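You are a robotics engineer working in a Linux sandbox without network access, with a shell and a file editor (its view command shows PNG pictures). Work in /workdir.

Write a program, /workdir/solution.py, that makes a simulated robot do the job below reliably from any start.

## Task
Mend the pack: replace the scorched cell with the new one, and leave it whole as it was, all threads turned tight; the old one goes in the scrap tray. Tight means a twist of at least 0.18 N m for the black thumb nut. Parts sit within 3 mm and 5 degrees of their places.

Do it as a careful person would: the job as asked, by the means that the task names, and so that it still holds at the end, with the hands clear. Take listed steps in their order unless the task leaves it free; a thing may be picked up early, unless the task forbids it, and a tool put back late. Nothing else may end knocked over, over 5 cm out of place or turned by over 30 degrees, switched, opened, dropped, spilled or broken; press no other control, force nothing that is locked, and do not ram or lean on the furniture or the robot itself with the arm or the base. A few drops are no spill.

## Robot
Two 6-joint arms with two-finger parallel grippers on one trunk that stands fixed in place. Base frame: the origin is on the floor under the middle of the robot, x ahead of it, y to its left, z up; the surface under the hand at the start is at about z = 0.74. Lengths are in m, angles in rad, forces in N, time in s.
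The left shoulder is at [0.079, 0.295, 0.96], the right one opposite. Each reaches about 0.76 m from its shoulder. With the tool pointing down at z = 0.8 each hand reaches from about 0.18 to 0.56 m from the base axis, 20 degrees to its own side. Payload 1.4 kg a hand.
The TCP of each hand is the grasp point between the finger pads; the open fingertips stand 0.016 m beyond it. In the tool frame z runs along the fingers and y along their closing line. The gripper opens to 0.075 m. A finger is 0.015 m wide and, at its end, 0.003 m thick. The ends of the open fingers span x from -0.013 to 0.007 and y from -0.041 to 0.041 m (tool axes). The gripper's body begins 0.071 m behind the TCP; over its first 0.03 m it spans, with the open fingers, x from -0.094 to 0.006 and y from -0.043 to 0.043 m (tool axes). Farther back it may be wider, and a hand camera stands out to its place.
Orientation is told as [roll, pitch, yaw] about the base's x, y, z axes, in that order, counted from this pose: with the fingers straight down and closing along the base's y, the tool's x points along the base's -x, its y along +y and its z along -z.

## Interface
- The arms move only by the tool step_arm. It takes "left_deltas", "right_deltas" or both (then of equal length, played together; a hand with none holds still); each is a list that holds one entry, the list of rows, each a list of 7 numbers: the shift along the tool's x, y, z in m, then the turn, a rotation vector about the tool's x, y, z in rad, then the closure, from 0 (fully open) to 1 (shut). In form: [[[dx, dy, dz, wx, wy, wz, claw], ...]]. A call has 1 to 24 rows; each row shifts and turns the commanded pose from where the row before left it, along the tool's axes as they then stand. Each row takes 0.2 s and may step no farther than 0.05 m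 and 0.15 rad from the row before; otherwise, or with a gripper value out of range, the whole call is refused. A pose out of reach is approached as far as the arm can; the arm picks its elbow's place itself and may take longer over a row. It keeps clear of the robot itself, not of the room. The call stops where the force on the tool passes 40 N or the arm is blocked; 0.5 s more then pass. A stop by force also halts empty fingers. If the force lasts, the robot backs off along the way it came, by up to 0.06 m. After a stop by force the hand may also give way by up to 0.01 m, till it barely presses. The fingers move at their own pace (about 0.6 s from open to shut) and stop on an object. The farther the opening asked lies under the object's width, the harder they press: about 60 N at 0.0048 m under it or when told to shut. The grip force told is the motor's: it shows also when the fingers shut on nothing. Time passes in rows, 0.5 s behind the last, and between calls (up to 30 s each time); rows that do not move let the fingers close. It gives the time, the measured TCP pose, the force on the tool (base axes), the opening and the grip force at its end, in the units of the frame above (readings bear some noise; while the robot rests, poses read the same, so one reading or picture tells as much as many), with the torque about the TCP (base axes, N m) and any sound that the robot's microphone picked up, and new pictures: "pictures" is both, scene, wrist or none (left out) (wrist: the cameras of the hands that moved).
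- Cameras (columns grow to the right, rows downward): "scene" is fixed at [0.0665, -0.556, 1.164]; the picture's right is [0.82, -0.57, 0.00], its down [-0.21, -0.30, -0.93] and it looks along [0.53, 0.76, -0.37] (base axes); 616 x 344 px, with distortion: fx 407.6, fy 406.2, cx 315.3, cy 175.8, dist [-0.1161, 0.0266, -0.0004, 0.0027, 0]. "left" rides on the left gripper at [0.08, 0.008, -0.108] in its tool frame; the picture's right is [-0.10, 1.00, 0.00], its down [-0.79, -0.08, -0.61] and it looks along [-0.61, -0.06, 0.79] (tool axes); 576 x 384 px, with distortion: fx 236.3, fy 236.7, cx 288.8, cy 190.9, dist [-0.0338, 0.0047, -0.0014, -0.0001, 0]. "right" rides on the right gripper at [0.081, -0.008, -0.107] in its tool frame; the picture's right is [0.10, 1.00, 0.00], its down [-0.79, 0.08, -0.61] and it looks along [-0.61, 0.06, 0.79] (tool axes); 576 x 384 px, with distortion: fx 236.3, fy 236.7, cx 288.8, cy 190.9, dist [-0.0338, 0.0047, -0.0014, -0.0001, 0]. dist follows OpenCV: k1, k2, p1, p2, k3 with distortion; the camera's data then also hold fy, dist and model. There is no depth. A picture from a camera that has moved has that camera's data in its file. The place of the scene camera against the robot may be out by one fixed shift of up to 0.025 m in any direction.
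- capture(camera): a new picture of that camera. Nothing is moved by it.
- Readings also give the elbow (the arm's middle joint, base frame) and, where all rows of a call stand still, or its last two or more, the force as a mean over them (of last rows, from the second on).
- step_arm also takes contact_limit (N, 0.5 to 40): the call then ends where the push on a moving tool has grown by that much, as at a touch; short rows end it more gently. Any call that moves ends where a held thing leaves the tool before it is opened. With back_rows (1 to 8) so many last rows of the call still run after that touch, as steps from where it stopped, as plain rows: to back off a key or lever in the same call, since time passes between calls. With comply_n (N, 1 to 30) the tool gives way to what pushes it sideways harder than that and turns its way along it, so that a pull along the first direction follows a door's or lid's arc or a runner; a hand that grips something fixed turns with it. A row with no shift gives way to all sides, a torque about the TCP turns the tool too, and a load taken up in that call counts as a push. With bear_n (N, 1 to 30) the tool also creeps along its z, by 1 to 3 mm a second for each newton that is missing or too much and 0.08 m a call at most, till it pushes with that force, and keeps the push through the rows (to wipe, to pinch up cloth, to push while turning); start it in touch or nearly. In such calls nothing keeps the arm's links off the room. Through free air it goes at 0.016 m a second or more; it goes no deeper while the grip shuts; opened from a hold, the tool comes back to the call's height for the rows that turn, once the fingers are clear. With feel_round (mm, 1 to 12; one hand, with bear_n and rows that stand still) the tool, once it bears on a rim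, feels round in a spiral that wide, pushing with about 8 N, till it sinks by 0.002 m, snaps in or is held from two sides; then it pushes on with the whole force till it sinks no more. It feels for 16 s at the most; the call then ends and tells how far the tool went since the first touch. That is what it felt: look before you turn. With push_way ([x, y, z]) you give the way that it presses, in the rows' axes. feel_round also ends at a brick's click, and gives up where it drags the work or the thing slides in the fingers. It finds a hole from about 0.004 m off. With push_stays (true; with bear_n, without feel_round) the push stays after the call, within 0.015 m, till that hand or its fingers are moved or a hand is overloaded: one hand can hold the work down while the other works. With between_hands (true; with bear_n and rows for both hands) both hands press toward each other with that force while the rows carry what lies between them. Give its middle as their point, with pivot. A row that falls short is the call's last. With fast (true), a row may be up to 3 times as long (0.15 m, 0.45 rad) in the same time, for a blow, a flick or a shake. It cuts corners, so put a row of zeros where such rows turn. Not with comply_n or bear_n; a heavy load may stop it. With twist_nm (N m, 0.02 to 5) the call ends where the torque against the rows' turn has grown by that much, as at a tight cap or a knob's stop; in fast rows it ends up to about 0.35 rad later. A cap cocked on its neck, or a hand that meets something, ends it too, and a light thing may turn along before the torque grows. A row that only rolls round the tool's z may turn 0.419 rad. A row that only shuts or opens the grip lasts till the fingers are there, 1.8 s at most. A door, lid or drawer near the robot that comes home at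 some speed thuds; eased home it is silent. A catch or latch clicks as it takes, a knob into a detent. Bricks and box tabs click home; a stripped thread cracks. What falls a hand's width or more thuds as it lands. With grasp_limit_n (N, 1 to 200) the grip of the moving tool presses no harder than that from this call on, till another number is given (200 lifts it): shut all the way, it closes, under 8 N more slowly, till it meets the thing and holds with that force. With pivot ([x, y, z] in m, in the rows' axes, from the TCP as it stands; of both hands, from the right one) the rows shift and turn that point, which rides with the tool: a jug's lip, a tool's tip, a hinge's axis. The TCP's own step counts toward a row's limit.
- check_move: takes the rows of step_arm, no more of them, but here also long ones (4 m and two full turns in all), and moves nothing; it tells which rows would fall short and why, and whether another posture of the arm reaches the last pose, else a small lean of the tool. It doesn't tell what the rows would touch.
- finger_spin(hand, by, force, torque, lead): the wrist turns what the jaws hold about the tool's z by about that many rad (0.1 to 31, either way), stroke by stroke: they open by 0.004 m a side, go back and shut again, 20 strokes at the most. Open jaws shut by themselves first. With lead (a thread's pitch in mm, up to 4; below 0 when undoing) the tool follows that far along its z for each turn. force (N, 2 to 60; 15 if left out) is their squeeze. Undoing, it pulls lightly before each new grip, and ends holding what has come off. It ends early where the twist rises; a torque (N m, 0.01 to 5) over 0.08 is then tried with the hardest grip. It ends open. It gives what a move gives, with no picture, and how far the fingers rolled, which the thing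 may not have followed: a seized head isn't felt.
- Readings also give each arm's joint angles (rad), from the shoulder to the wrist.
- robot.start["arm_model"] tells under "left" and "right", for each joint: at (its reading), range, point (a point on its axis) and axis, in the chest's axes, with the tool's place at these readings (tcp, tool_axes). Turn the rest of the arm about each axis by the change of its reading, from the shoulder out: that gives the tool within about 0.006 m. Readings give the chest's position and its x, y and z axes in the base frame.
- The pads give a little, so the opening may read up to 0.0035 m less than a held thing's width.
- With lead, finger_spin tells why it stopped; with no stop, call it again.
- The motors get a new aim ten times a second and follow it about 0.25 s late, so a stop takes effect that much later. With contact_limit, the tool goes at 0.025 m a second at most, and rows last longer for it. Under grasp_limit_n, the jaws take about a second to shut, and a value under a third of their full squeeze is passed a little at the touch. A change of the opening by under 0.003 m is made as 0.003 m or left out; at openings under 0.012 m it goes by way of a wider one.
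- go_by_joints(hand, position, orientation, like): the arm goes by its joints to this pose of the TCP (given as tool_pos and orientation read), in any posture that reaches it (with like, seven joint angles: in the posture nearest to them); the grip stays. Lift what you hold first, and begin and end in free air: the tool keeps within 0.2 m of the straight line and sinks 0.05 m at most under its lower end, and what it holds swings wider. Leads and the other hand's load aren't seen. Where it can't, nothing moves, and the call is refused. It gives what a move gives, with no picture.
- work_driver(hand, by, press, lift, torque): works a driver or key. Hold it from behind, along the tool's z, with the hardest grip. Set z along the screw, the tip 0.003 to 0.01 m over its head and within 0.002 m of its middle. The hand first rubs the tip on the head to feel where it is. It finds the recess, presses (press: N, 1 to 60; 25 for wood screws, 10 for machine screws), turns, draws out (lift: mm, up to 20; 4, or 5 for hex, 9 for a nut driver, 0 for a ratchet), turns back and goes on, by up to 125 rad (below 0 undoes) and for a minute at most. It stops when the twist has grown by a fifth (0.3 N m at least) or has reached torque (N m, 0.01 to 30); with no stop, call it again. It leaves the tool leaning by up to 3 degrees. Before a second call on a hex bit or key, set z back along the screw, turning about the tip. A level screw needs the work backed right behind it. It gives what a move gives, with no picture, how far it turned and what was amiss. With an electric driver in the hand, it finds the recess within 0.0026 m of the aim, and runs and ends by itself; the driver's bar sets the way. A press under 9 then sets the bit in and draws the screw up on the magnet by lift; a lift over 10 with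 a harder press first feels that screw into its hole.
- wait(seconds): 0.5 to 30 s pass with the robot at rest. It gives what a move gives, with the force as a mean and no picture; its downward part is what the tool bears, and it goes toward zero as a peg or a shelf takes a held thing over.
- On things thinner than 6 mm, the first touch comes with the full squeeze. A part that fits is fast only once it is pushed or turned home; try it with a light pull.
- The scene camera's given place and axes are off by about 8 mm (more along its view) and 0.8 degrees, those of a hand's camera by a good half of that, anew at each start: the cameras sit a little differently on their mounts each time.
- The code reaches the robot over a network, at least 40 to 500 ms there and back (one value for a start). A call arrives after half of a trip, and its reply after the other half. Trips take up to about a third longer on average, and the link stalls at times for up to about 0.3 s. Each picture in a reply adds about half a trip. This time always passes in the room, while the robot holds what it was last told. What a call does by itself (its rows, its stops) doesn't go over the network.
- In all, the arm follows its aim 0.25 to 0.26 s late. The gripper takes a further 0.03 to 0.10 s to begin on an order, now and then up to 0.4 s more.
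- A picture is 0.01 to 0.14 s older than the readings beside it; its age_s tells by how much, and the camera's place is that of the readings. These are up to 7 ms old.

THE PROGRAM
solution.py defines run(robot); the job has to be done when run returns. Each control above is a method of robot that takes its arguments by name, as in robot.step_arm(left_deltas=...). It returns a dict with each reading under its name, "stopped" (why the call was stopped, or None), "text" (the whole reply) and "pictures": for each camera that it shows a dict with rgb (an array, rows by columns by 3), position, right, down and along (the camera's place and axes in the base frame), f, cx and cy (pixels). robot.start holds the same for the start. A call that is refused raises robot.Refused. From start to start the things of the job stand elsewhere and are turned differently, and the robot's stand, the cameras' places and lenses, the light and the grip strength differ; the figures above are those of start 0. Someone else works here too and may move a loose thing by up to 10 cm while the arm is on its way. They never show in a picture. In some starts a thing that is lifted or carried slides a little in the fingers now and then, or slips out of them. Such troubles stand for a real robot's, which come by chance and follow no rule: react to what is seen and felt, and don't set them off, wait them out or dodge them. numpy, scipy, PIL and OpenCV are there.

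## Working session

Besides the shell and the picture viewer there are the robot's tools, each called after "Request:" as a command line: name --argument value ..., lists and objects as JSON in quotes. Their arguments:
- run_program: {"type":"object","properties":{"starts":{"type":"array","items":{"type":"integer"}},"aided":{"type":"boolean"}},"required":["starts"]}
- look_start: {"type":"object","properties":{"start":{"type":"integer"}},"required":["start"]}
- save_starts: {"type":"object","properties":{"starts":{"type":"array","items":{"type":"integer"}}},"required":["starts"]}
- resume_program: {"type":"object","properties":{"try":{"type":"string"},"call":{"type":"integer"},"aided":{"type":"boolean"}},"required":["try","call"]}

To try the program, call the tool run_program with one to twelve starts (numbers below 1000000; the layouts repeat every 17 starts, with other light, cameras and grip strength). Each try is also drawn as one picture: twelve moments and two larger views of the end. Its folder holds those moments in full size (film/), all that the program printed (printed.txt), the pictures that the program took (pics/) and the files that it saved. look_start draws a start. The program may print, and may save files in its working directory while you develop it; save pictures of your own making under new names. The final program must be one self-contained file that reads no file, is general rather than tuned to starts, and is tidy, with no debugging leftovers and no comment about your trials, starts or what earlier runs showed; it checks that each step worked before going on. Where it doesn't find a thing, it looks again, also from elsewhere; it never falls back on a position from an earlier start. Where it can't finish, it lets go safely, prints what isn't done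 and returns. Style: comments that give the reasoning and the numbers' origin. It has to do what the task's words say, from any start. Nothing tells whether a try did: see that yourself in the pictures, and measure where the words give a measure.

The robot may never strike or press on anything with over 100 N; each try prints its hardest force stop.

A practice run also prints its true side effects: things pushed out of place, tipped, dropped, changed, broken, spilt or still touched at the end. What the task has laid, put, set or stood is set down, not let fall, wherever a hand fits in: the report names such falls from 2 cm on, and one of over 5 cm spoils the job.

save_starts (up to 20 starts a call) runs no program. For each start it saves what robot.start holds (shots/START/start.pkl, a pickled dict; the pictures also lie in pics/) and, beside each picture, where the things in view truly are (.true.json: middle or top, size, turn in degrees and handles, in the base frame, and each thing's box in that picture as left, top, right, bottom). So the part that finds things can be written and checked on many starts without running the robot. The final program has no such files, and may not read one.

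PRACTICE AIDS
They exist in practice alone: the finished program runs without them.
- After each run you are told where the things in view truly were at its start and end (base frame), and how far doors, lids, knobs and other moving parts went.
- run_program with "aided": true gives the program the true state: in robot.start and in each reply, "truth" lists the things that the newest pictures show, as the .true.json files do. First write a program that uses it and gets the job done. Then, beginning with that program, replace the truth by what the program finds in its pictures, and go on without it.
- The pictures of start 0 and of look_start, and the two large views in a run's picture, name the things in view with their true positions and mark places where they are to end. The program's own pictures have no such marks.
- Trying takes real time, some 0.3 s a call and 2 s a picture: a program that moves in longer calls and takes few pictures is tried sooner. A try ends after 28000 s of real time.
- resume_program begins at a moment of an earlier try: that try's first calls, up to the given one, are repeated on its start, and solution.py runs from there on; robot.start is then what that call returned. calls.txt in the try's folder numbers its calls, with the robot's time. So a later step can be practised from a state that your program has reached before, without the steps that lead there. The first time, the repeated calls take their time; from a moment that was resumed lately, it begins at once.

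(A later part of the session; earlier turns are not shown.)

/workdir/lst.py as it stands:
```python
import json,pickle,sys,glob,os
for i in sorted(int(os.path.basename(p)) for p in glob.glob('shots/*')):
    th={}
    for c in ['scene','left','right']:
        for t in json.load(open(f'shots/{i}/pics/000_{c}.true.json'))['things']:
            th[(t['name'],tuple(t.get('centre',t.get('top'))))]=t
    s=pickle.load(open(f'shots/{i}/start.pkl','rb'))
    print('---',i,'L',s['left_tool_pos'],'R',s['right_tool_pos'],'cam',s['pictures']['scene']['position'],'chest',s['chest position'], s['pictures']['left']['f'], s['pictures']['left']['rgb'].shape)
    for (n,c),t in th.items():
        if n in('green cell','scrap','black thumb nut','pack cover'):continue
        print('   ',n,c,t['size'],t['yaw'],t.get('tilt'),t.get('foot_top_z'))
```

View /workdir/v/a.png

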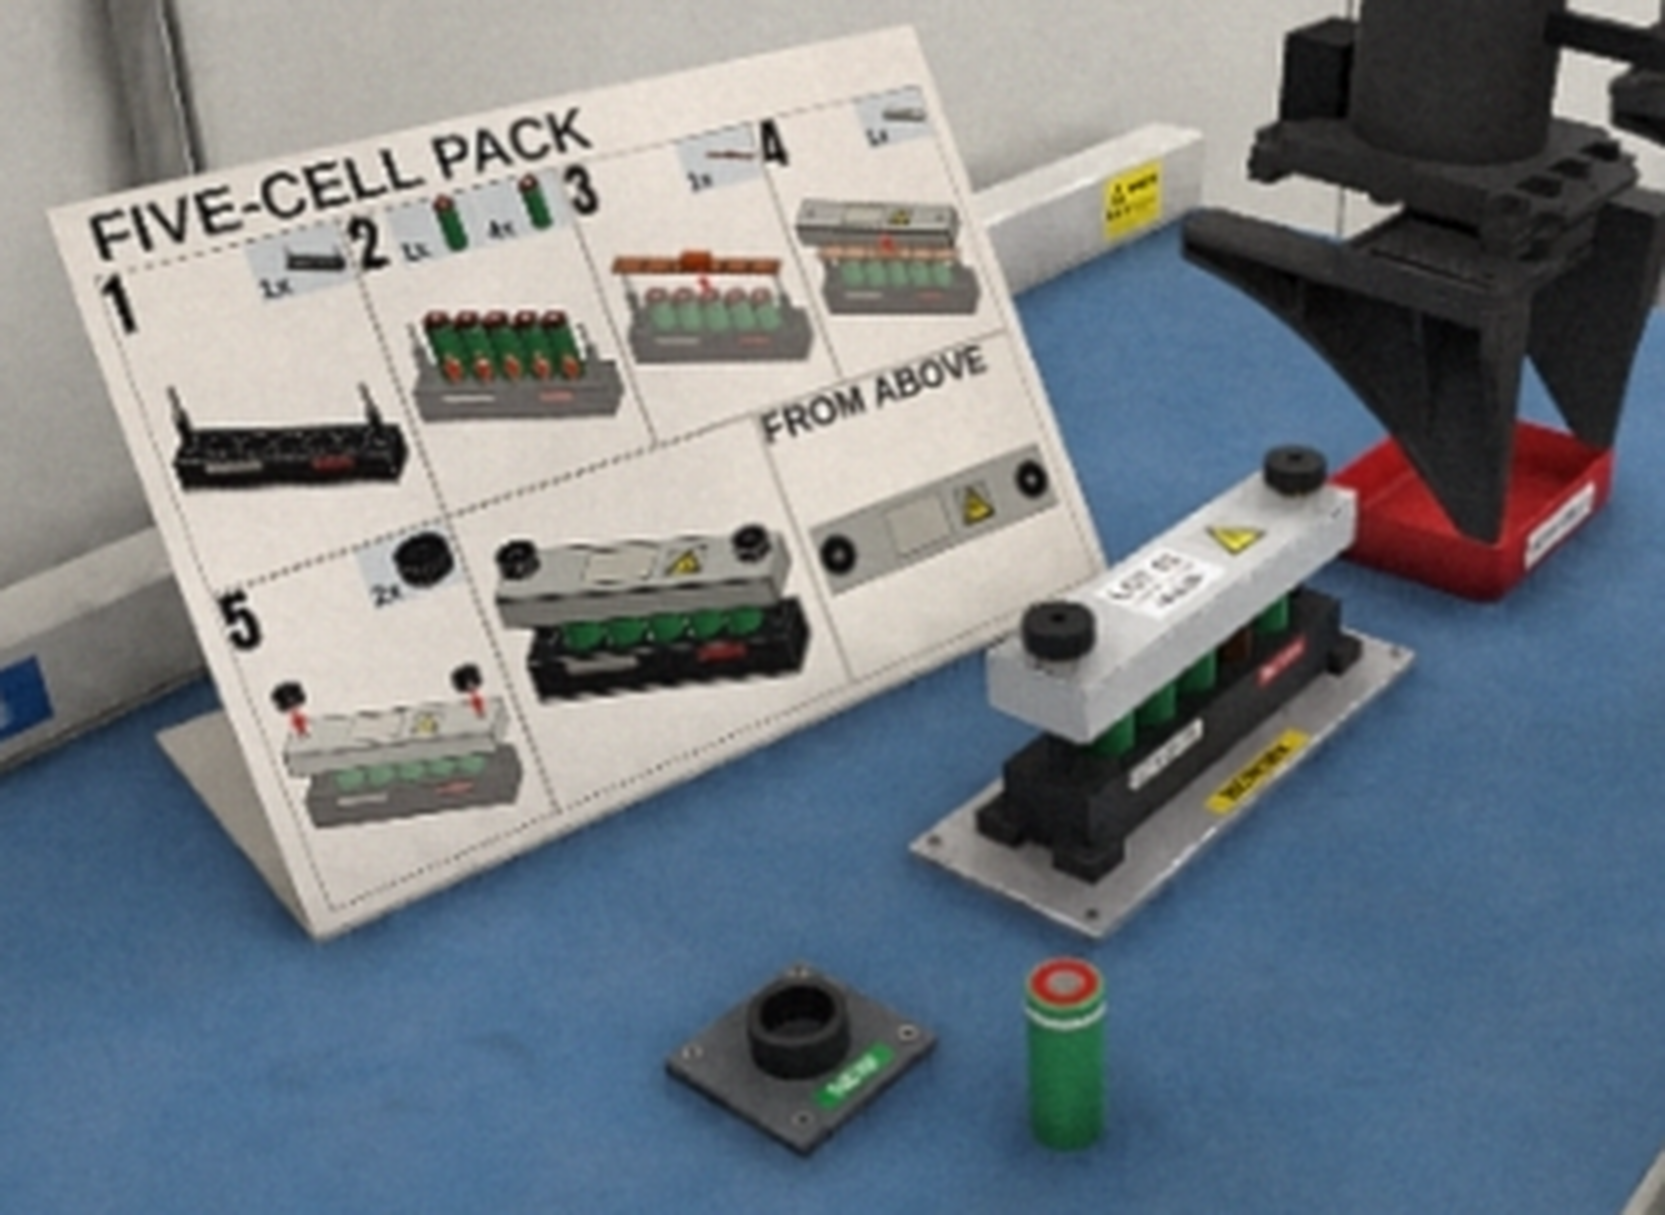

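Request:
save_starts --starts '[17,18,22,24,33,41,56,1000,1001,5003,77777,123456]'

```text
shots/17: start.pkl, pics/000_scene.true.json, pics/000_right.true.json, pics/000_left.true.json
shots/18: start.pkl, pics/000_scene.true.json, pics/000_right.true.json, pics/000_left.true.json
shots/22: start.pkl, pics/000_scene.true.json, pics/000_right.true.json, pics/000_left.true.json
shots/24: start.pkl, pics/000_scene.true.json, pics/000_right.true.json, pics/000_left.true.json
shots/33: start.pkl, pics/000_scene.true.json, pics/000_right.true.json, pics/000_left.true.json
shots/41: start.pkl, pics/000_scene.true.json, pics/000_right.true.json, pics/000_left.true.json
shots/56: start.pkl, pics/000_scene.true.json, pics/000_right.true.json, pics/000_left.true.json
shots/1000: start.pkl, pics/000_scene.true.json, pics/000_right.true.json, pics/000_left.true.json
shots/1001: start.pkl, pics/000_scene.true.json, pics/000_right.true.json, pics/000_left.true.json
shots/5003: start.pkl, pics/000_scene.true.json, pics/000_right.true.json, pics/000_left.true.json
shots/77777: start.pkl, pics/000_scene.true.json, pics/000_right.true.json, pics/000_left.true.json
shots/123456: start.pkl, pics/000_scene.true.json, pics/000_right.true.json, pics/000_left.true.json
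```

```bash
cd /workdir; python3 lst.py | sed -n '/--- 17 /,$p' | grep -v "scrap tray"; python3 -c "print([i%17 for i in [17, 18, 22, 24, 33, 41, 56, 1000, 1001, 5003, 77777, 123456]])"
```

```text
--- 17 L [0.2442, 0.4805, 0.9844] R [0.2649, -0.0687, 0.9861] cam [-0.0056 -0.5281  1.1886] chest [0.0, 0.0, 0.96] 236.3 (384, 576, 3)
    scorched cell (0.54, 0.07, 0.784) [0.026, 0.026, 0.065] -90.0 0 [0.752, 0.817]
    five-cell pack base (0.54, 0.1, 0.797) [0.196, 0.044, 0.097] -90.0 0 [0.748, 0.845]
--- 18 L [0.339, 0.2043, 0.9861] R [0.2614, -0.0827, 1.0114] cam [0.0867 0.6332 1.1044] chest [0.0, 0.0001, 0.96] 236.3 (384, 576, 3)
    new cell (0.45, 0.266, 0.772) [0.026, 0.026, 0.065] 69.0 0 [0.74, 0.805]
    scorched cell (0.49, 0.07, 0.784) [0.026, 0.026, 0.065] -90.0 0 [0.752, 0.817]
    five-cell pack base (0.49, 0.1, 0.797) [0.196, 0.044, 0.097] -90.0 0 [0.748, 0.845]
--- 22 L [0.3227, 0.2263, 0.9859] R [0.2693, -0.043, 0.9865] cam [0.2671 0.5331 1.4717] chest [-0.0001, -0.0001, 0.9601] 236.3 (384, 576, 3)
    new cell (0.635, 0.29, 0.753) [0.026, 0.026, 0.065] -89.0 90 [0.737, 0.768]
    scorched cell (0.54, 0.17, 0.784) [0.026, 0.026, 0.065] -90.0 0 [0.752, 0.817]
    five-cell pack base (0.54, 0.2, 0.797) [0.196, 0.044, 0.097] -90.0 0 [0.748, 0.845]
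--- 24 L [0.2968, 0.1519, 0.986] R [0.2678, -0.0583, 0.986] cam [ 0.4613 -0.4909  1.5238] chest [0.0, -0.0001, 0.9599] 236.3 (384, 576, 3)
    new cell (0.368, 0.017, 0.772) [0.026, 0.026, 0.065] -15.0 0 [0.74, 0.805]
    five-cell pack base (0.453, 0.099, 0.797) [0.196, 0.044, 0.097] -45.0 0 [0.748, 0.845]
    leaflet (0.563, 0.259, 0.873) [0.42, 0.193, 0.265] -47.0 0 [0.74, 1.005]
--- 33 L [0.3225, 0.3743, 0.9859] R [0.2721, -0.0304, 0.9863] cam [-0.0982 -0.1428  1.3873] chest [-0.0, 0.0002, 0.96] 236.3 (384, 576, 3)
    new cell (0.421, 0.403, 0.753) [0.026, 0.026, 0.065] 41.0 90 [0.735, 0.771]
    scorched cell (0.49, 0.22, 0.784) [0.026, 0.026, 0.065] -90.0 0 [0.752, 0.817]
    five-cell pack base (0.49, 0.25, 0.797) [0.196, 0.044, 0.097] -90.0 0 [0.748, 0.845]
    leaflet (0.725, 0.28, 0.873) [0.42, 0.193, 0.265] -105.0 0 [0.74, 1.005]
--- 41 L [0.3234, 0.2286, 1.0093] R [0.2625, -0.0771, 0.9857] cam [ 0.4047 -0.2666  1.6539] chest [0.0002, -0.0, 0.9599] 236.3 (384, 576, 3)
    new cell (0.368, 0.016, 0.772) [0.026, 0.026, 0.065] -15.0 0 [0.74, 0.805]
    leaflet (0.564, 0.259, 0.873) [0.42, 0.193, 0.265] -47.0 0 [0.74, 1.005]
    five-cell pack base (0.453, 0.099, 0.797) [0.196, 0.044, 0.097] -45.0 0 [0.748, 0.845]
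--- 56 L [0.3043, 0.2501, 0.986] R [0.2716, -0.0262, 0.9864] cam [0.1635 0.6872 1.1968] chest [-0.0, -0.0002, 0.9598] 236.3 (384, 576, 3)
    new cell (0.635, 0.29, 0.753) [0.026, 0.026, 0.065] -89.0 90 [0.737, 0.768]
    scorched cell (0.54, 0.17, 0.784) [0.026, 0.026, 0.065] -90.0 0 [0.752, 0.817]
    five-cell pack base (0.54, 0.2, 0.797) [0.196, 0.044, 0.097] -90.0 0 [0.748, 0.845]
--- 1000 L [0.3281, 0.2194, 0.9859] R [0.2715, -0.0293, 0.9864] cam [0.026  1.086  1.2767] chest [0.0, 0.0001, 0.9598] 236.3 (384, 576, 3)
    new cell (0.376, 0.204, 0.772) [0.026, 0.026, 0.065] 57.0 0 [0.74, 0.805]
    scorched cell (0.49, 0.12, 0.784) [0.026, 0.026, 0.065] -90.0 0 [0.752, 0.817]
    five-cell pack base (0.49, 0.15, 0.797) [0.196, 0.044, 0.097] -90.0 0 [0.748, 0.845]
--- 1001 L [0.3328, 0.2129, 0.9862] R [0.2621, -0.0779, 0.9861] cam [-0.2283  0.8439  1.3688] chest [0.0001, -0.0, 0.96] 236.3 (384, 576, 3)
    new cell (0.406, 0.227, 0.772) [0.026, 0.026, 0.065] -152.0 0 [0.74, 0.805]
    scorched cell (0.54, 0.07, 0.784) [0.026, 0.026, 0.065] -90.0 0 [0.752, 0.817]
    five-cell pack base (0.54, 0.1, 0.797) [0.196, 0.044, 0.097] -90.0 0 [0.748, 0.845]
--- 5003 L [0.3167, 0.2368, 0.9858] R [0.2733, -0.009, 0.9864] cam [0.1154 0.6511 1.2092] chest [0.0001, 0.0, 0.9601] 236.3 (384, 576, 3)
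    new cell (0.635, 0.29, 0.753) [0.026, 0.026, 0.065] -89.0 90 [0.737, 0.768]
    scorched cell (0.54, 0.17, 0.784) [0.026, 0.026, 0.065] -90.0 0 [0.752, 0.817]
    five-cell pack base (0.54, 0.2, 0.797) [0.196, 0.044, 0.097] -90.0 0 [0.748, 0.845]
--- 77777 L [0.3357, 0.2071, 0.9861] R [0.3093, -0.1264, 0.9861] cam [0.3366 0.5618 1.3797] chest [-0.0001, -0.0001, 0.9599] 236.3 (384, 576, 3)
    new cell (0.629, 0.187, 0.772) [0.026, 0.026, 0.065] -91.0 0 [0.74, 0.805]
    five-cell pack base (0.54, 0.1, 0.797) [0.196, 0.044, 0.097] -90.0 0 [0.748, 0.845]
--- 123456 L [0.3367, 0.2077, 0.986] R [0.2589, -0.09, 1.0143] cam [0.0874 0.5855 1.1693] chest [0.0001, -0.0001, 0.9601] 236.3 (384, 576, 3)
    new cell (0.629, 0.187, 0.772) [0.026, 0.026, 0.065] -91.0 0 [0.74, 0.805]
    scorched cell (0.54, 0.07, 0.784) [0.026, 0.026, 0.065] -90.0 0 [0.752, 0.817]
    five-cell pack base (0.54, 0.1, 0.797) [0.196, 0.044, 0.097] -90.0 0 [0.748, 0.845]
[0, 1, 5, 7, 16, 7, 5, 14, 15, 5, 2, 2]
```

```bash
cd /workdir; cat > kin0.py <<'E'
import numpy as np, pickle
from scipy.spatial.transform import Rotation as Rot
s=pickle.load(open('shots/0/start.pkl','rb'))
class Arm:
    def __init__(s,m,chest):
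        idx=[0,1,3,4,5,6]
        s.q0=np.array(m['at'])[idx]; s.rng=np.array(m['range'])[idx]
        s.pt=np.array(m['point'])[idx]+chest; s.ax=np.array(m['axis'])[idx]; s.ax/=np.linalg.norm(s.ax,axis=1)[:,None]
        s.p0=np.array(m['tcp'])+chest; s.R0=Rot.from_matrix(np.array(m['tool_axes']).T).as_matrix()
    def fk(s,q):
        R=np.eye(3);t=np.zeros(3);P=[];A=[]
        for i in range(6):
            P.append(R@s.pt[i]+t);A.append(R@s.ax[i])
            r=Rot.from_rotvec(s.ax[i]*(q[i]-s.q0[i])).as_matrix()
            t=t+R@(s.pt[i]-r@s.pt[i]);R=R@r
        p=R@s.p0+t;A=np.array(A);P=np.array(P)
        return p,R@s.R0,np.vstack([np.cross(A,p-P).T,A.T]),P
    def ik(s,p,R,q=None):
        q=s.q0.copy() if q is None else q.copy()
        for k in range(80):
            a,B,J,_=s.fk(q)
            e=np.r_[p-a,0.2*Rot.from_matrix(R@B.T).as_rotvec()]
            if np.linalg.norm(e)<1e-5:break
            J[3:]*=0.2
            d=np.linalg.solve(J.T@J+1e-4*np.eye(6),J.T@e)
            d*=min(1,0.4/np.abs(d).max())
            q=np.clip(q+d,s.rng[:,0],s.rng[:,1])
        return q,np.linalg.norm(e)
L=Arm(s['arm_model']['left'],np.array(s['chest position']));Rr=Arm(s['arm_model']['right'],np.array(s['chest position']))
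D=np.diag([-1.,1,-1])
def ori(yaw,tilt):
    # tilt>0: wrist leans to the camera side
    return Rot.from_euler('z',yaw,degrees=True).as_matrix()@Rot.from_euler('y',-tilt,degrees=True).as_matrix()@D
if __name__=='__main__':
    np.set_printoptions(precision=2,suppress=True,linewidth=200)
    print(ori(0,30))
    for name,p in [('nut far',(0.54,0.013,0.85)),('nut near',(0.54,0.187,0.85)),('nut far L4',(0.49,-0.037,0.85))]:
      for arm,an in((L,'L'),(Rr,'R')):
        if an=='R' and 'near' in name: continue
        print(name,an)
        for tilt in (-20,-10,0,10,20,25,30,35,40,50):
            out=''
            for yaw in range(-150,151,10):
                q,e=arm.ik(np.array(p),ori(yaw,tilt))
                out+=' .' if e>1e-3 else '%2d'%int(q[2]*10)
                out+=' '
            print('%4d'%tilt,out)
E
python3 kin0.py
```

```text
[[-0.87  0.    0.5 ]
 [ 0.    1.    0.  ]
 [-0.5   0.   -0.87]]
nut far L
 -20  7  .  .  .  .  .  .  .  .  .  .  .  .  .  .  .  .  .  .  .  .  .  .  .  7  .  .  .  .  .  . 
 -10  2  .  .  .  .  .  .  .  .  .  .  .  .  .  .  .  .  .  .  .  .  .  .  .  3  .  .  .  .  .  . 
   0  .  .  .  .  .  .  .  .  .  .  .  .  .  .  .  .  .  .  .  .  .  .  .  .  .  .  .  .  .  .  . 
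  10  .  .  .  .  .  .  .  .  .  .  .  .  .  .  .  .  .  .  .  .  .  .  .  .  .  .  .  .  .  .  . 
  20  .  .  .  .  .  .  .  .  .  .  2  3  3  3  .  .  .  .  .  .  .  .  .  .  .  .  .  .  .  .  . 
  25  .  .  .  .  .  .  .  3  5  7  7  8  8  8  7  6  5  2  .  .  .  .  .  .  .  .  .  .  .  .  . 
  30  .  .  .  .  .  .  3  7  8  9 10 10 10 10 10  9  8  6  2  .  .  .  .  .  .  .  .  .  .  .  . 
  35  .  .  .  .  .  .  6  8 10 11 12 12 12 12 11 11 10  8  5  .  .  .  .  .  .  .  .  .  .  .  . 
  40  .  .  .  .  .  2  8 10 11 12 13 13 14 13 13 12 11 10  7  .  .  .  .  .  .  .  .  .  .  .  . 
  50  .  .  .  .  .  6 10 12 14 15 16 16 16 16 15 15 13 12  9  4  .  .  .  .  .  .  .  .  .  .  . 
nut far R
 -20  .  .  .  .  .  .  6  .  .  .  .  .  .  .  .  .  .  .  .  .  .  .  .  .  .  .  .  .  .  .  . 
 -10  .  .  .  .  .  .  .  .  .  .  .  .  .  .  .  .  .  .  .  .  .  .  .  .  .  .  .  .  .  .  . 
   0  .  .  .  .  .  .  .  .  .  .  .  .  .  .  .  .  .  .  .  .  .  .  .  .  .  .  .  .  .  .  . 
  10  .  .  .  .  .  .  .  .  .  .  .  .  .  .  .  .  .  .  .  .  .  .  .  .  .  .  .  .  .  .  . 
  20  .  .  .  .  .  .  .  .  .  .  .  .  .  .  .  .  .  .  .  .  .  .  .  .  .  .  .  .  .  .  . 
  25  .  .  .  .  .  .  .  .  .  .  .  .  .  .  .  2  4  5  6  6  5  4  .  .  .  .  .  .  .  .  . 
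  30  .  .  .  .  .  .  .  .  .  .  .  .  .  .  5  7  8  9  9  9  8  8  6  4  .  .  .  .  .  .  . 
  35  .  .  .  .  .  .  .  .  .  .  .  .  .  5  8  9 10 11 11 11 10 10  9  7  4  .  .  .  .  .  . 
  40  .  .  .  .  .  .  .  .  .  .  .  .  2  7 10 11 12 12 13 13 12 12 10  9  6  .  .  .  .  .  . 
  50  .  .  .  .  .  .  .  .  .  .  .  .  7 10 12 14 14 15 15 15 15 14 13 12  9  4  .  .  .  .  . 
nut near L
 -20  . 14 13 11  9  6  .  .  .  .  .  .  .  .  .  .  .  .  .  .  .  .  4  8 10 12 14  .  .  .  . 
 -10  .  . 12 10  9  7  4  .  .  .  .  .  .  .  .  .  .  .  .  .  .  .  6  8 10 11 12  .  .  .  . 
   0  .  . 10  9  9  8  7  5  3  .  .  .  .  .  .  .  .  .  .  .  5  6  7  8  9 10  .  .  .  .  . 
  10  .  .  8  8  8  8  8  8  8  8  8  8  8  8  8  8  8  8  8  8  8  8  8  8  8  8  .  .  .  .  . 
  20  .  .  .  6  7  8  9 10 10 11 11 12 12 12 12 12 12 11 11 11 10  9  9  8  7  .  .  .  .  .  . 
  25  .  .  .  .  7  8  9 10 11 12 13 13 13 14 14 13 13 13 12 12 11 10  9  7  .  .  .  .  .  .  . 
  30  .  .  .  .  6  8 10 11 12 13 14 14 15 15 15 15 15 14 13 13 12 10  9  7  .  .  .  .  .  .  . 
  35  .  .  .  .  .  8 10 12 13 14 15 16 16 16 16 16 16 15 14 13 12 11  9  6  .  .  .  .  .  .  . 
  40  .  .  .  .  .  8 10 12 14 15 16 17 17 17 18 17 17 16 15 14 13 11  9  .  .  .  .  .  .  .  . 
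  50  .  .  .  .  .  7 10 13 15 17 18 19 19 20 20 19 19 18 17 16 14 11  8  .  .  .  .  .  .  .  . 
nut far L4 L
 -20  6  .  .  .  .  .  .  .  .  .  .  .  .  .  .  .  .  .  .  .  .  .  5  8  .  .  .  .  .  .  . 
 -10  3  .  .  .  .  .  .  .  .  .  .  .  .  .  .  .  .  .  .  .  .  .  .  6  .  .  .  .  .  .  . 
   0  .  .  .  .  .  .  .  .  .  .  .  .  .  .  .  .  .  .  .  .  .  .  .  .  .  .  .  .  .  .  . 
  10  .  .  .  .  .  .  .  .  .  .  .  .  .  .  .  .  .  .  .  .  .  .  .  .  .  .  .  .  .  .  . 
  20  .  .  .  .  .  .  .  4  5  6  6  6  6  6  6  5  2  .  .  .  .  .  .  .  .  .  .  .  .  .  . 
  25  .  .  .  .  .  3  6  7  8  9  9  9  9  9  8  8  7  5  .  .  .  .  .  .  .  .  .  .  .  .  . 
  30  .  .  .  .  .  6  8  9 10 11 11 11 11 11 10 10  8  7  3  .  .  .  .  .  .  .  .  .  .  .  . 
  35  .  .  .  .  3  7  9 11 12 12 13 13 13 13 12 11 10  8  5  .  .  .  .  .  .  .  .  .  .  .  . 
  40  .  .  .  .  5  8 11 12 13 14 14 14 14 14 13 12 11  9  7  .  .  .  .  .  .  .  .  .  .  .  . 
  50  .  .  .  .  6 10 13 14 15 16 17 17 17 16 16 15 13 11  8  .  .  .  .  .  .  .  .  .  .  .  . 
nut far L4 R
 -20  .  .  .  .  .  . 13 11  9  6  .  .  .  .  .  .  .  .  .  .  .  .  .  .  .  .  .  4  8 10 12 
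 -10  .  .  .  .  .  . 11 10  8  6  .  .  .  .  .  .  .  .  .  .  .  .  .  .  .  .  .  6  8 10 11 
   0  .  .  .  .  .  .  9  9  8  7  5  .  .  .  .  .  .  .  .  .  .  .  .  .  .  .  5  6  7  8  9 
  10  .  .  .  .  .  .  .  7  7  7  7  6  6  6  6  6  6  6  6  6  6  6  6  6  6  6  7  7  7  7  7 
  20  .  .  .  .  .  .  .  .  .  6  7  8  9 10 10 11 11 11 11 11 11 11 10 10  9  9  8  7  5  .  . 
  25  .  .  .  .  .  .  .  .  .  6  8  9 10 11 12 12 13 13 13 13 13 12 12 11 10  9  8  6  .  .  . 
  30  .  .  .  .  .  .  .  .  .  5  8 10 11 12 13 13 14 14 14 14 14 14 13 12 11 10  8  6  .  .  . 
  35  .  .  .  .  .  .  .  .  .  .  8 10 12 13 14 15 15 16 16 16 15 15 14 13 12 11  9  6  .  .  . 
  40  .  .  .  .  .  .  .  .  .  .  8 10 12 14 15 16 16 17 17 17 17 16 15 14 13 11  9  5  .  .  . 
  50  .  .  .  .  .  .  .  .  .  .  8 11 14 15 17 18 18 19 19 19 19 18 17 16 14 12  9  .  .  .  . 
```

```bash
cd /workdir; cat > xlib.py <<'E'
import numpy as np, pickle, time, os
from scipy.spatial.transform import Rotation as Rot
np.set_printoptions(precision=4,suppress=True,linewidth=200)
D=np.diag([-1.,1,-1])
def ori(yaw,tilt):
    return Rot.from_euler('z',yaw,degrees=True).as_matrix()@Rot.from_euler('y',-tilt,degrees=True).as_matrix()@D
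def rd(r,h):
    return np.array(r[h+'_tool_pos']),Rot.from_euler('xyz',r[h+'_orientation']).as_matrix()@D
class H:
    def __init__(s,robot,h):
        s.r=robot;s.h=h;s.last=robot.start;s.p,s.R=rd(robot.start,h);s.c=0.
    def rows(s,p,R,c,step=0.04,turn=0.12):
        p=np.array(p,float)
        w=Rot.from_matrix(s.R.T@R).as_rotvec()
        n=int(max(1,np.ceil(np.linalg.norm(p-s.p)/step),np.ceil(np.linalg.norm(w)/turn)))
        rows=[];d=(p-s.p)/n;Rk=s.R
        for k in range(n):
            rows.append([*(Rk.T@d),*(w/n),c]);Rk=Rk@Rot.from_rotvec(w/n).as_matrix()
        s.p,s.R=p,R
        return [[float(x) for x in r] for r in rows]
    def go(s,p,R=None,c=None,step=0.04,turn=0.12,tag='',**kw):
        if c is not None:s.c=c
        rows=s.rows(p,s.R if R is None else R,s.c,step,turn)
        return s.send(rows,tag,**kw)
    def send(s,rows,tag='',**kw):
        while rows:
            k=dict(kw)
            if len(rows)>24:k.pop('pictures',None)
            r=s.r.step_arm(**{s.h+'_deltas':[rows[:24]]},**k);rows=rows[24:]
        s.last=r;s.show(tag)
        return r
    def show(s,tag):
        r=s.last
        p,R=rd(r,s.h)
        print(tag,'t',r['clock'],'cmd',s.p,'err mm',np.round((p-s.p)*1e3,1),'deg',np.round(np.degrees(Rot.from_matrix(R@s.R.T).as_rotvec()),1),'F',r[s.h+'_force'],'T',r[s.h+'_torque'],'w',r[s.h+'_grip_width'],r[s.h+'_gripper_force'],'stop',r['stopped'])
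E
cat > m.py <<'E'
def run(robot):
    print(os.getcwd(), os.listdir('.'), os.path.exists('/workdir/xlib.py'))
    print([k for k in robot.start], dir(robot))
    for t in robot.start['truth']: print(t)
    L=H(robot,'left');R=H(robot,'right')
    R.go((0.26,-0.3,1.0))
    c=np.array([0.49,0.10,0.836])
    r=L.go((0.36,0.12,0.97),ori(0,0),pictures='wrist');print(r['text'])
    L.go((0.42,0.10,0.90),ori(0,0),pictures='wrist')
    L.go((0.36,0.10,0.83),ori(0,20),pictures='wrist')
    L.go((0.40,0.10,0.92),ori(0,20))
    L.go((0.47,0.187,0.89),ori(0,30),pictures='wrist')
    L.go((0.49,0.187,0.885),ori(-45,30),pictures='wrist')
    L.go((0.49,0.187,0.885),ori(-90,30),pictures='wrist')
    L.go((0.49,0.10,0.885),ori(-90,30),pictures='both')
    L.go((0.49,0.10,0.885),ori(-90,15),pictures='wrist',c=0.6)
    L.go((0.49,0.10,0.885),ori(-90,15),pictures='wrist',c=1)
    for k in range(4): L.go(L.p+[0.002,0,0])
    for k in range(4): L.go(L.p-[0.002,0,0])
    for k in range(4): L.go(L.p+[0,0.002,0])
    for k in range(4): L.go(L.p-[0,0.002,0])
    for k in range(4): L.go(L.p+[0,0,0.002])
    for k in range(4): L.go(L.p-[0,0,0.002])
    r=robot.wait(seconds=1);print(r['text'])
E
cat xlib.py m.py > solution.py
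```

```text
(no output)
```

Request:
run_program --starts '[1]' --aided true

```text
start 1: the program ran to its end; ended at 46 s after 36 calls; force stops 0; side effects: none; picture: runs/003_start1/film.png
truly, at the start (base frame, m): green cell middle [0.49, 0.16, 0.784], turned -90.0 degrees; green cell middle [0.49, 0.13, 0.784], turned -90.0 degrees; green cell middle [0.49, 0.1, 0.784], turned -90.0 degrees; new cell middle [0.45, 0.266, 0.772], turned 69.0 degrees; green cell middle [0.49, 0.04, 0.784], turned -90.0 degrees; pack cover middle [0.49, 0.1, 0.824], turned -90.0 degrees; black thumb nut middle [0.49, 0.187, 0.844], turned -90.0 degrees; black thumb nut middle [0.49, 0.013, 0.844], turned -90.0 degrees; scorched cell middle [0.49, 0.07, 0.784], turned -90.0 degrees; scrap top [0.49, -0.17, 0.744], turned -90.0 degrees; scrap tray middle [0.49, -0.17, 0.757], turned -90.0 degrees; five-cell pack base middle [0.49, 0.1, 0.797], turned -90.0 degrees
truly, at the end (base frame, m): green cell middle [0.49, 0.16, 0.784], turned -90.0 degrees; green cell middle [0.49, 0.13, 0.784], turned -90.0 degrees; green cell middle [0.49, 0.1, 0.784], turned -90.0 degrees; new cell middle [0.45, 0.266, 0.772], turned 69.0 degrees; green cell middle [0.49, 0.04, 0.784], turned -90.0 degrees; pack cover middle [0.49, 0.1, 0.824], turned -90.0 degrees; black thumb nut middle [0.49, 0.187, 0.844], turned -90.0 degrees; black thumb nut middle [0.49, 0.013, 0.844], turned -90.0 degrees; scorched cell middle [0.49, 0.07, 0.784], turned -90.0 degrees; scrap top [0.49, -0.17, 0.744], turned -90.0 degrees; five-cell pack base middle [0.49, 0.1, 0.797], turned -90.0 degrees; leaflet middle [0.749, 0.065, 0.873], turned -82.0 degrees; scrap tray middle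 [0.49, -0.17, 0.757], turned -90.0 degrees
.4, 0.2] T [-0.01, 0.03, 0.05] w 0.0 40.3 stop None
 t 33.2 cmd [0.49  0.106 0.885] err mm [-0.3  1.1 -0.4] deg [-0.   0.1 -0. ] F [-2.3, 0.9, -1.4] T [0.0, 0.02, 0.01] w 0.0 40.0 stop None
 t 34.2 cmd [0.49  0.104 0.885] err mm [-0.3  0.5  0.2] deg [-0.1 -0.1 -0.3] F [-3.6, 2.1, -1.0] T [-0.02, -0.02, 0.0] w 0.0 39.4 stop None
 t 35.1 cmd [0.49  0.102 0.885] err mm [-0.1  0.3  0.5] deg [-0.1 -0.2 -0.4] F [1.0, 1.0, 1.2] T [-0.03, -0.01, 0.02] w 0.0 39.9 stop None
 t 36.1 cmd [0.49  0.1   0.885] err mm [1.3 0.2 1.5] deg [-0.2 -0.4 -0.4] F [0.2, 0.4, 1.1] T [-0.01, 0.01, -0.04] w 0.0 39.5 stop None
 t 37.2 cmd [0.49  0.1   0.887] err mm [ 1.4 -0.3  0.4] deg [-0.2 -0.3 -0.3] F [-3.3, 1.5, -1.0] T [0.02, 0.0, -0.01] w 0.0 39.0 stop None
 t 38.2 cmd [0.49  0.1   0.889] err mm [ 0.5 -0.3  0. ] deg [-0.1 -0.2 -0.4] F [-4.4, 2.3, -2.2] T [-0.06, -0.03, -0.07] w 0.0 39.6 stop None
 t 39.1 cmd [0.49  0.1   0.891] err mm [ 0.8 -0.5 -1. ] deg [-0.2 -0.3 -0.3] F [0.2, -0.5, -1.4] T [-0.01, -0.03, 0.01] w 0.0 40.2 stop None
 t 40.2 cmd [0.49  0.1   0.893] err mm [ 0.5 -0.2 -1.4] deg [-0.1 -0.1 -0.4] F [-5.2, 1.7, -1.0] T [-0.01, -0.04, -0.02] w 0.0 40.0 stop None
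 t 41.2 cmd [0.49  0.1   0.891] err mm [0.7 0.1 0.1] deg [-0.1 -0.1 -0.3] F [-6.0, 2.8, -1.5] T [0.0, -0.01, -0.01] w 0.0 39.8 stop None
 t 42.2 cmd [0.49  0.1   0.889] err mm [ 0.3 -0.3  0.6] deg [-0.1 -0.1 -0.4] F [1.7, -0.6, 1.9] T [0.0, 0.05, -0.02] w 0.0 39.8 stop None
 t 43.3 cmd [0.49  0.1   0.887] err mm [ 0.  -0.1  1.3] deg [-0.1 -0.1 -0.4] F [1.3, -0.1, 1.7] T [0.02, 0.01, -0.03] w 0.0 39.2 stop None
 t 44.3 cmd [0.49  0.1   0.885] err mm [-0.8  0.   0.6] deg [-0.1  0.  -0.3] F [2.2, -0.6, 0.7] T [0.04, 0.03, -0.05] w 0.0 40.2 stop None
clock: 46.1
left_tool_pos: [0.4891, 0.1, 0.8855]
left_orientation: [0.0, -0.262, -1.576]
left_force: [1.6, -2.0, 1.1]
left_mean force: [1.98, -0.38, 0.73]
left_torque: [0.0, 0.01, -0.04]
left_grip_width: 0.0
left_gripper_force: 39.6
left_joint angles: [0.435, 0.82, 0.0, 1.026, 1.183, 1.332, -1.129]
left_elbow: [0.2531, 0.2099, 1.1401]
right_tool_pos: [0.2605, -0.3002, 0.9992]
right_orientation: [-0.007, -0.009, 0.0]
right_force: [-0.4, 0.3, 1.1]
right_mean force: [0.49, -0.12, -0.13]
right_torque: [-0.05, -0.03, 0.0]
right_grip_width: 0.075
right_gripper_force: 0.1
right_joint angles: [0.003, -0.108, 0.0, 1.85, 1.393, 1.578, 0.005]
right_elbow: [0.051, -0.3, 1.2219]
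chest position: [-0.0001, 0.0, 0.9601]
chest axes: [[1.0, 0.0, 0.0], [0.0, 1.0, 0.0], [0.0, 0.0, 1.0]]
```

```bash
cd /workdir; ls runs/003_start1 runs/003_start1/pics; grep -v "^{'name\|^right_\|^chest" runs/003_start1/printed.txt | head -42 | cut -c1-420; cat > mont.py <<'E'
import cv2,sys,numpy as np
# mont.py out cols scale files...
out,cols,sc=sys.argv[1],int(sys.argv[2]),float(sys.argv[3])
ims=[]
for f in sys.argv[4:]:
    im=cv2.imread(f); im=cv2.resize(im,(int(576*sc),int(384*sc)),interpolation=cv2.INTER_CUBIC if sc>1 else cv2.INTER_AREA)
    cv2.putText(im,f.split('/')[-1][:-4],(3,14),0,0.5,(0,255,255),1); ims.append(im)
while len(ims)%cols: ims.append(ims[0]*0)
cv2.imwrite(out,np.vstack([np.hstack(ims[i:i+cols]) for i in range(0,len(ims),cols)]))
E
python3 mont.py v/a.png 3 1 runs/003_start1/pics/*left.png
```

```text
runs/003_start1:
calls.txt
film
film.png
pics
printed.txt
solution.py

runs/003_start1/pics:
000_left.json
000_left.png
000_right.json
000_right.png
000_scene.json
000_scene.png
002_left.json
002_left.png
003_left.json
003_left.png
005_left.json
005_left.png
007_left.json
007_left.png
008_left.json
008_left.png
010_left.json
010_left.png
011_left.json
011_left.png
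011_scene.json
011_scene.png
012_left.json
012_left.png
013_left.json
013_left.png
/workdir/runs/003_start1 ['.link', 'solution.py', 'printed.txt', 'pics'] True
['stopped', 'text', 'clock', 'left_tool_pos', 'left_orientation', 'left_force', 'left_torque', 'left_grip_width', 'left_gripper_force', 'left_joint angles', 'left_elbow', 'right_tool_pos', 'right_orientation', 'right_force', 'right_torque', 'right_grip_width', 'right_gripper_force', 'right_joint angles', 'right_elbow', 'chest position', 'chest axes', 'truth', 'pictures', 'arm_model'] ['Refused', '__class__', '__delat
 t 1.9 cmd [ 0.26 -0.3   1.  ] err mm [ 0.8 -0.2 -1.2] deg [-0.4 -0.1 -0.2] F [2.8, 0.7, 0.8] T [0.0, -0.01, -0.01] w 0.075 0.1 stop None
 t 4.6 cmd [0.36 0.12 0.97] err mm [-0.3 -0.4  1.5] deg [-0.2  0.2 -0.3] F [-5.0, 1.3, -2.9] T [-0.05, 0.0, 0.0] w 0.075 0.1 stop None
clock: 4.6
left_tool_pos: [0.3597, 0.1196, 0.9715]
left_orientation: [-0.004, 0.004, -0.005]
left_force: [-5.0, 1.3, -2.9]
left_torque: [-0.05, 0.0, 0.0]
left_grip_width: 0.075
left_gripper_force: 0.1
left_joint angles: [0.482, 0.457, 0.0, 1.293, 1.391, 1.567, 0.478]
left_elbow: [0.1808, 0.237, 1.1969]
left joints allow a turn about the tool's z of: [2.618, -1.571]
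 t 6.2 cmd [0.42 0.1  0.9 ] err mm [-1.9 -1.7  3. ] deg [-0.1  0.4  0.1] F [-3.1, 1.3, -0.4] T [-0.01, 0.02, 0.03] w 0.075 0.0 stop None
 t 7.9 cmd [0.36 0.1  0.83] err mm [-0.1 -2.3 -0.5] deg [-0.2  0.4 -0.2] F [3.2, -3.0, 0.1] T [-0.01, 0.09, 0.0] w 0.075 0.2 stop None
 t 9.4 cmd [0.4  0.1  0.92] err mm [ 1.4 -0.4  1.2] deg [ 0.  -0.3  0.1] F [-3.6, 1.9, -0.7] T [-0.02, -0.06, 0.06] w 0.075 0.0 stop None
 t 10.8 cmd [0.47  0.187 0.89 ] err mm [ 1.1  1.  -0.2] deg [-0.   0.2  0.5] F [0.2, -0.1, 2.0] T [0.03, 0.07, 0.05] w 0.075 0.1 stop None
 t 13.2 cmd [0.49  0.187 0.885] err mm [ 0.9  0.5 -0.9] deg [ 0.2 -0.3  0.3] F [-5.9, -0.3, -1.2] T [0.0, -0.04, 0.03] w 0.075 0.1 stop None
 t 15.6 cmd [0.49  0.187 0.885] err mm [1.3 0.5 0.6] deg [ 0.5 -0.5  0.4] F [-2.5, -0.8, 0.7] T [0.05, -0.01, 0.06] w 0.075 0.1 stop None
 t 17.1 cmd [0.49  0.1   0.885] err mm [-1.6 -0.1  0.7] deg [-0.3  0.  -0. ] F [-4.7, 1.8, 0.3] T [-0.01, 0.04, -0.07] w 0.075 0.0 stop None
 t 18.8 cmd [0.49  0.1   0.885] err mm [ 0.7 -0.7  1.1] deg [-0.6  0.  -0.4] F [-5.5, 3.5, -1.7] T [-0.04, -0.05, -0.07] w 0.0306 0.0 stop None
 t 20.1 cmd [0.49  0.1   0.885] err mm [ 0.4 -0.2  0.5] deg [-0.2 -0.1 -0.1] F [-4.0, 1.7, -0.5] T [-0.02, 0.0, -0.03] w 0.0 40.0 stop None
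 t 21.2 cmd [0.492 0.1   0.885] err mm [0.1 0.1 1.1] deg [-0.2 -0.2 -0.1] F [-7.8, 2.6, -1.0] T [-0.04, -0.03, 0.02] w 0.0 39.9 stop None
 t 22.2 cmd [0.494 0.1   0.885] err mm [-0.2 -0.8  0.6] deg [-0.2 -0.3  0. ] F [-5.4, 2.9, -1.1] T [-0.01, -0.02, 0.02] w 0.0 39.3 stop None
 t 23.2 cmd [0.496 0.1   0.885] err mm [ 0.  -0.6  0.6] deg [-0.2 -0.3  0. ] F [-5.4, 1.7, -0.9] T [-0.01, -0.03, 0.05] w 0.0 39.9 stop None
 t 24.2 cmd [0.498 0.1   0.885] err mm [0.  0.1 0.8] deg [-0.2 -0.3  0. ] F [-5.6, 1.9, -1.2] T [-0.02, -0.02, 0.03] w 0.0 39.7 stop None
 t 25.2 cmd [0.496 0.1   0.885] err mm [1.2 0.1 0.1] deg [-0.1 -0.1 -0.1] F [1.4, -0.8, 1.5] T [-0.01, -0.02, -0.01] w 0.0 40.2 stop None
 t 26.2 cmd [0.494 0.1   0.885] err mm [-0.3  0.1 -1.6] deg [-0.   0.2 -0.2] F [7.3, -2.2, 0.1] T [-0.01, 0.05, -0.01] w 0.0 40.1 stop None
 t 27.2 cmd [0.492 0.1   0.885] err mm [-0.3  0.3 -1.1] deg [-0.   0.2 -0.2] F [6.7, -2.9, 0.6] T [-0.04, 0.06, 0.0] w 0.0 39.4 stop None
 t 28.2 cmd [0.49  0.1   0.885] err mm [-0.1  0.7 -2. ] deg [-0.   0.2 -0.2] F [7.3, -2.7, -0.5] T [0.06, 0.03, 0.02] w 0.0 40.2 stop None
 t 29.2 cmd [0.49  0.102 0.885] err mm [-0.6  0.2 -1.7] deg [ 0.1  0.3 -0.2] F [5.3, -2.8, 0.8] T [-0.01, 0.02, -0.03] w 0.0 39.4 stop None
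 t 30.2 cmd [0.49  0.104 0.885] err mm [-0.7 -0.1 -2.1] deg [ 0.1  0.3 -0.1] F [4.8, -2.2, -0.2] T [0.04, 0.01, 0.01] w 0.0 39.5 stop None
 t 31.2 cmd [0.49  0.106 0.885] err mm [-1.3  0.1 -1.7] deg [0.1 0.3 0. ] F [4.4, -2.6, 0.6] T [0.02, -0.01, 0.02] w 0.0 40.3 stop None
 t 32.2 cmd [0.49  0.108 0.885] err mm [-1.  -0.2 -1.3] deg [0.1 0.3 0. ] F [1.4, -1.4, 0.2] T [-0.01, 0.03, 0.05] w 0.0 40.3 stop None
 t 33.2 cmd [0.49  0.106 0.885] err mm [-0.3  1.1 -0.4] deg [-0.   0.1 -0. ] F [-2.3, 0.9, -1.4] T [0.0, 0.02, 0.01] w 0.0 40.0 stop None
 t 34.2 cmd [0.49  0.104 0.885] err mm [-0.3  0.5  0.2] deg [-0.1 -0.1 -0.3] F [-3.6, 2.1, -1.0] T [-0.02, -0.02, 0.0] w 0.0 39.4 stop None
 t 35.1 cmd [0.49  0.102 0.885] err mm [-0.1  0.3  0.5] deg [-0.1 -0.2 -0.4] F [1.0, 1.0, 1.2] T [-0.03, -0.01, 0.02] w 0.0 39.9 stop None
 t 36.1 cmd [0.49  0.1   0.885] err mm [1.3 0.2 1.5] deg [-0.2 -0.4 -0.4] F [0.2, 0.4, 1.1] T [-0.01, 0.01, -0.04] w 0.0 39.5 stop None
 t 37.2 cmd [0.49  0.1   0.887] err mm [ 1.4 -0.3  0.4] deg [-0.2 -0.3 -0.3] F [-3.3, 1.5, -1.0] T [0.02, 0.0, -0.01] w 0.0 39.0 stop None
 t 38.2 cmd [0.49  0.1   0.889] err mm [ 0.5 -0.3  0. ] deg [-0.1 -0.2 -0.4] F [-4.4, 2.3, -2.2] T [-0.06, -0.03, -0.07] w 0.0 39.6 stop None
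 t 39.1 cmd [0.49  0.1   0.891] err mm [ 0.8 -0.5 -1. ] deg [-0.2 -0.3 -0.3] F [0.2, -0.5, -1.4] T [-0.01, -0.03, 0.01] w 0.0 40.2 stop None
```

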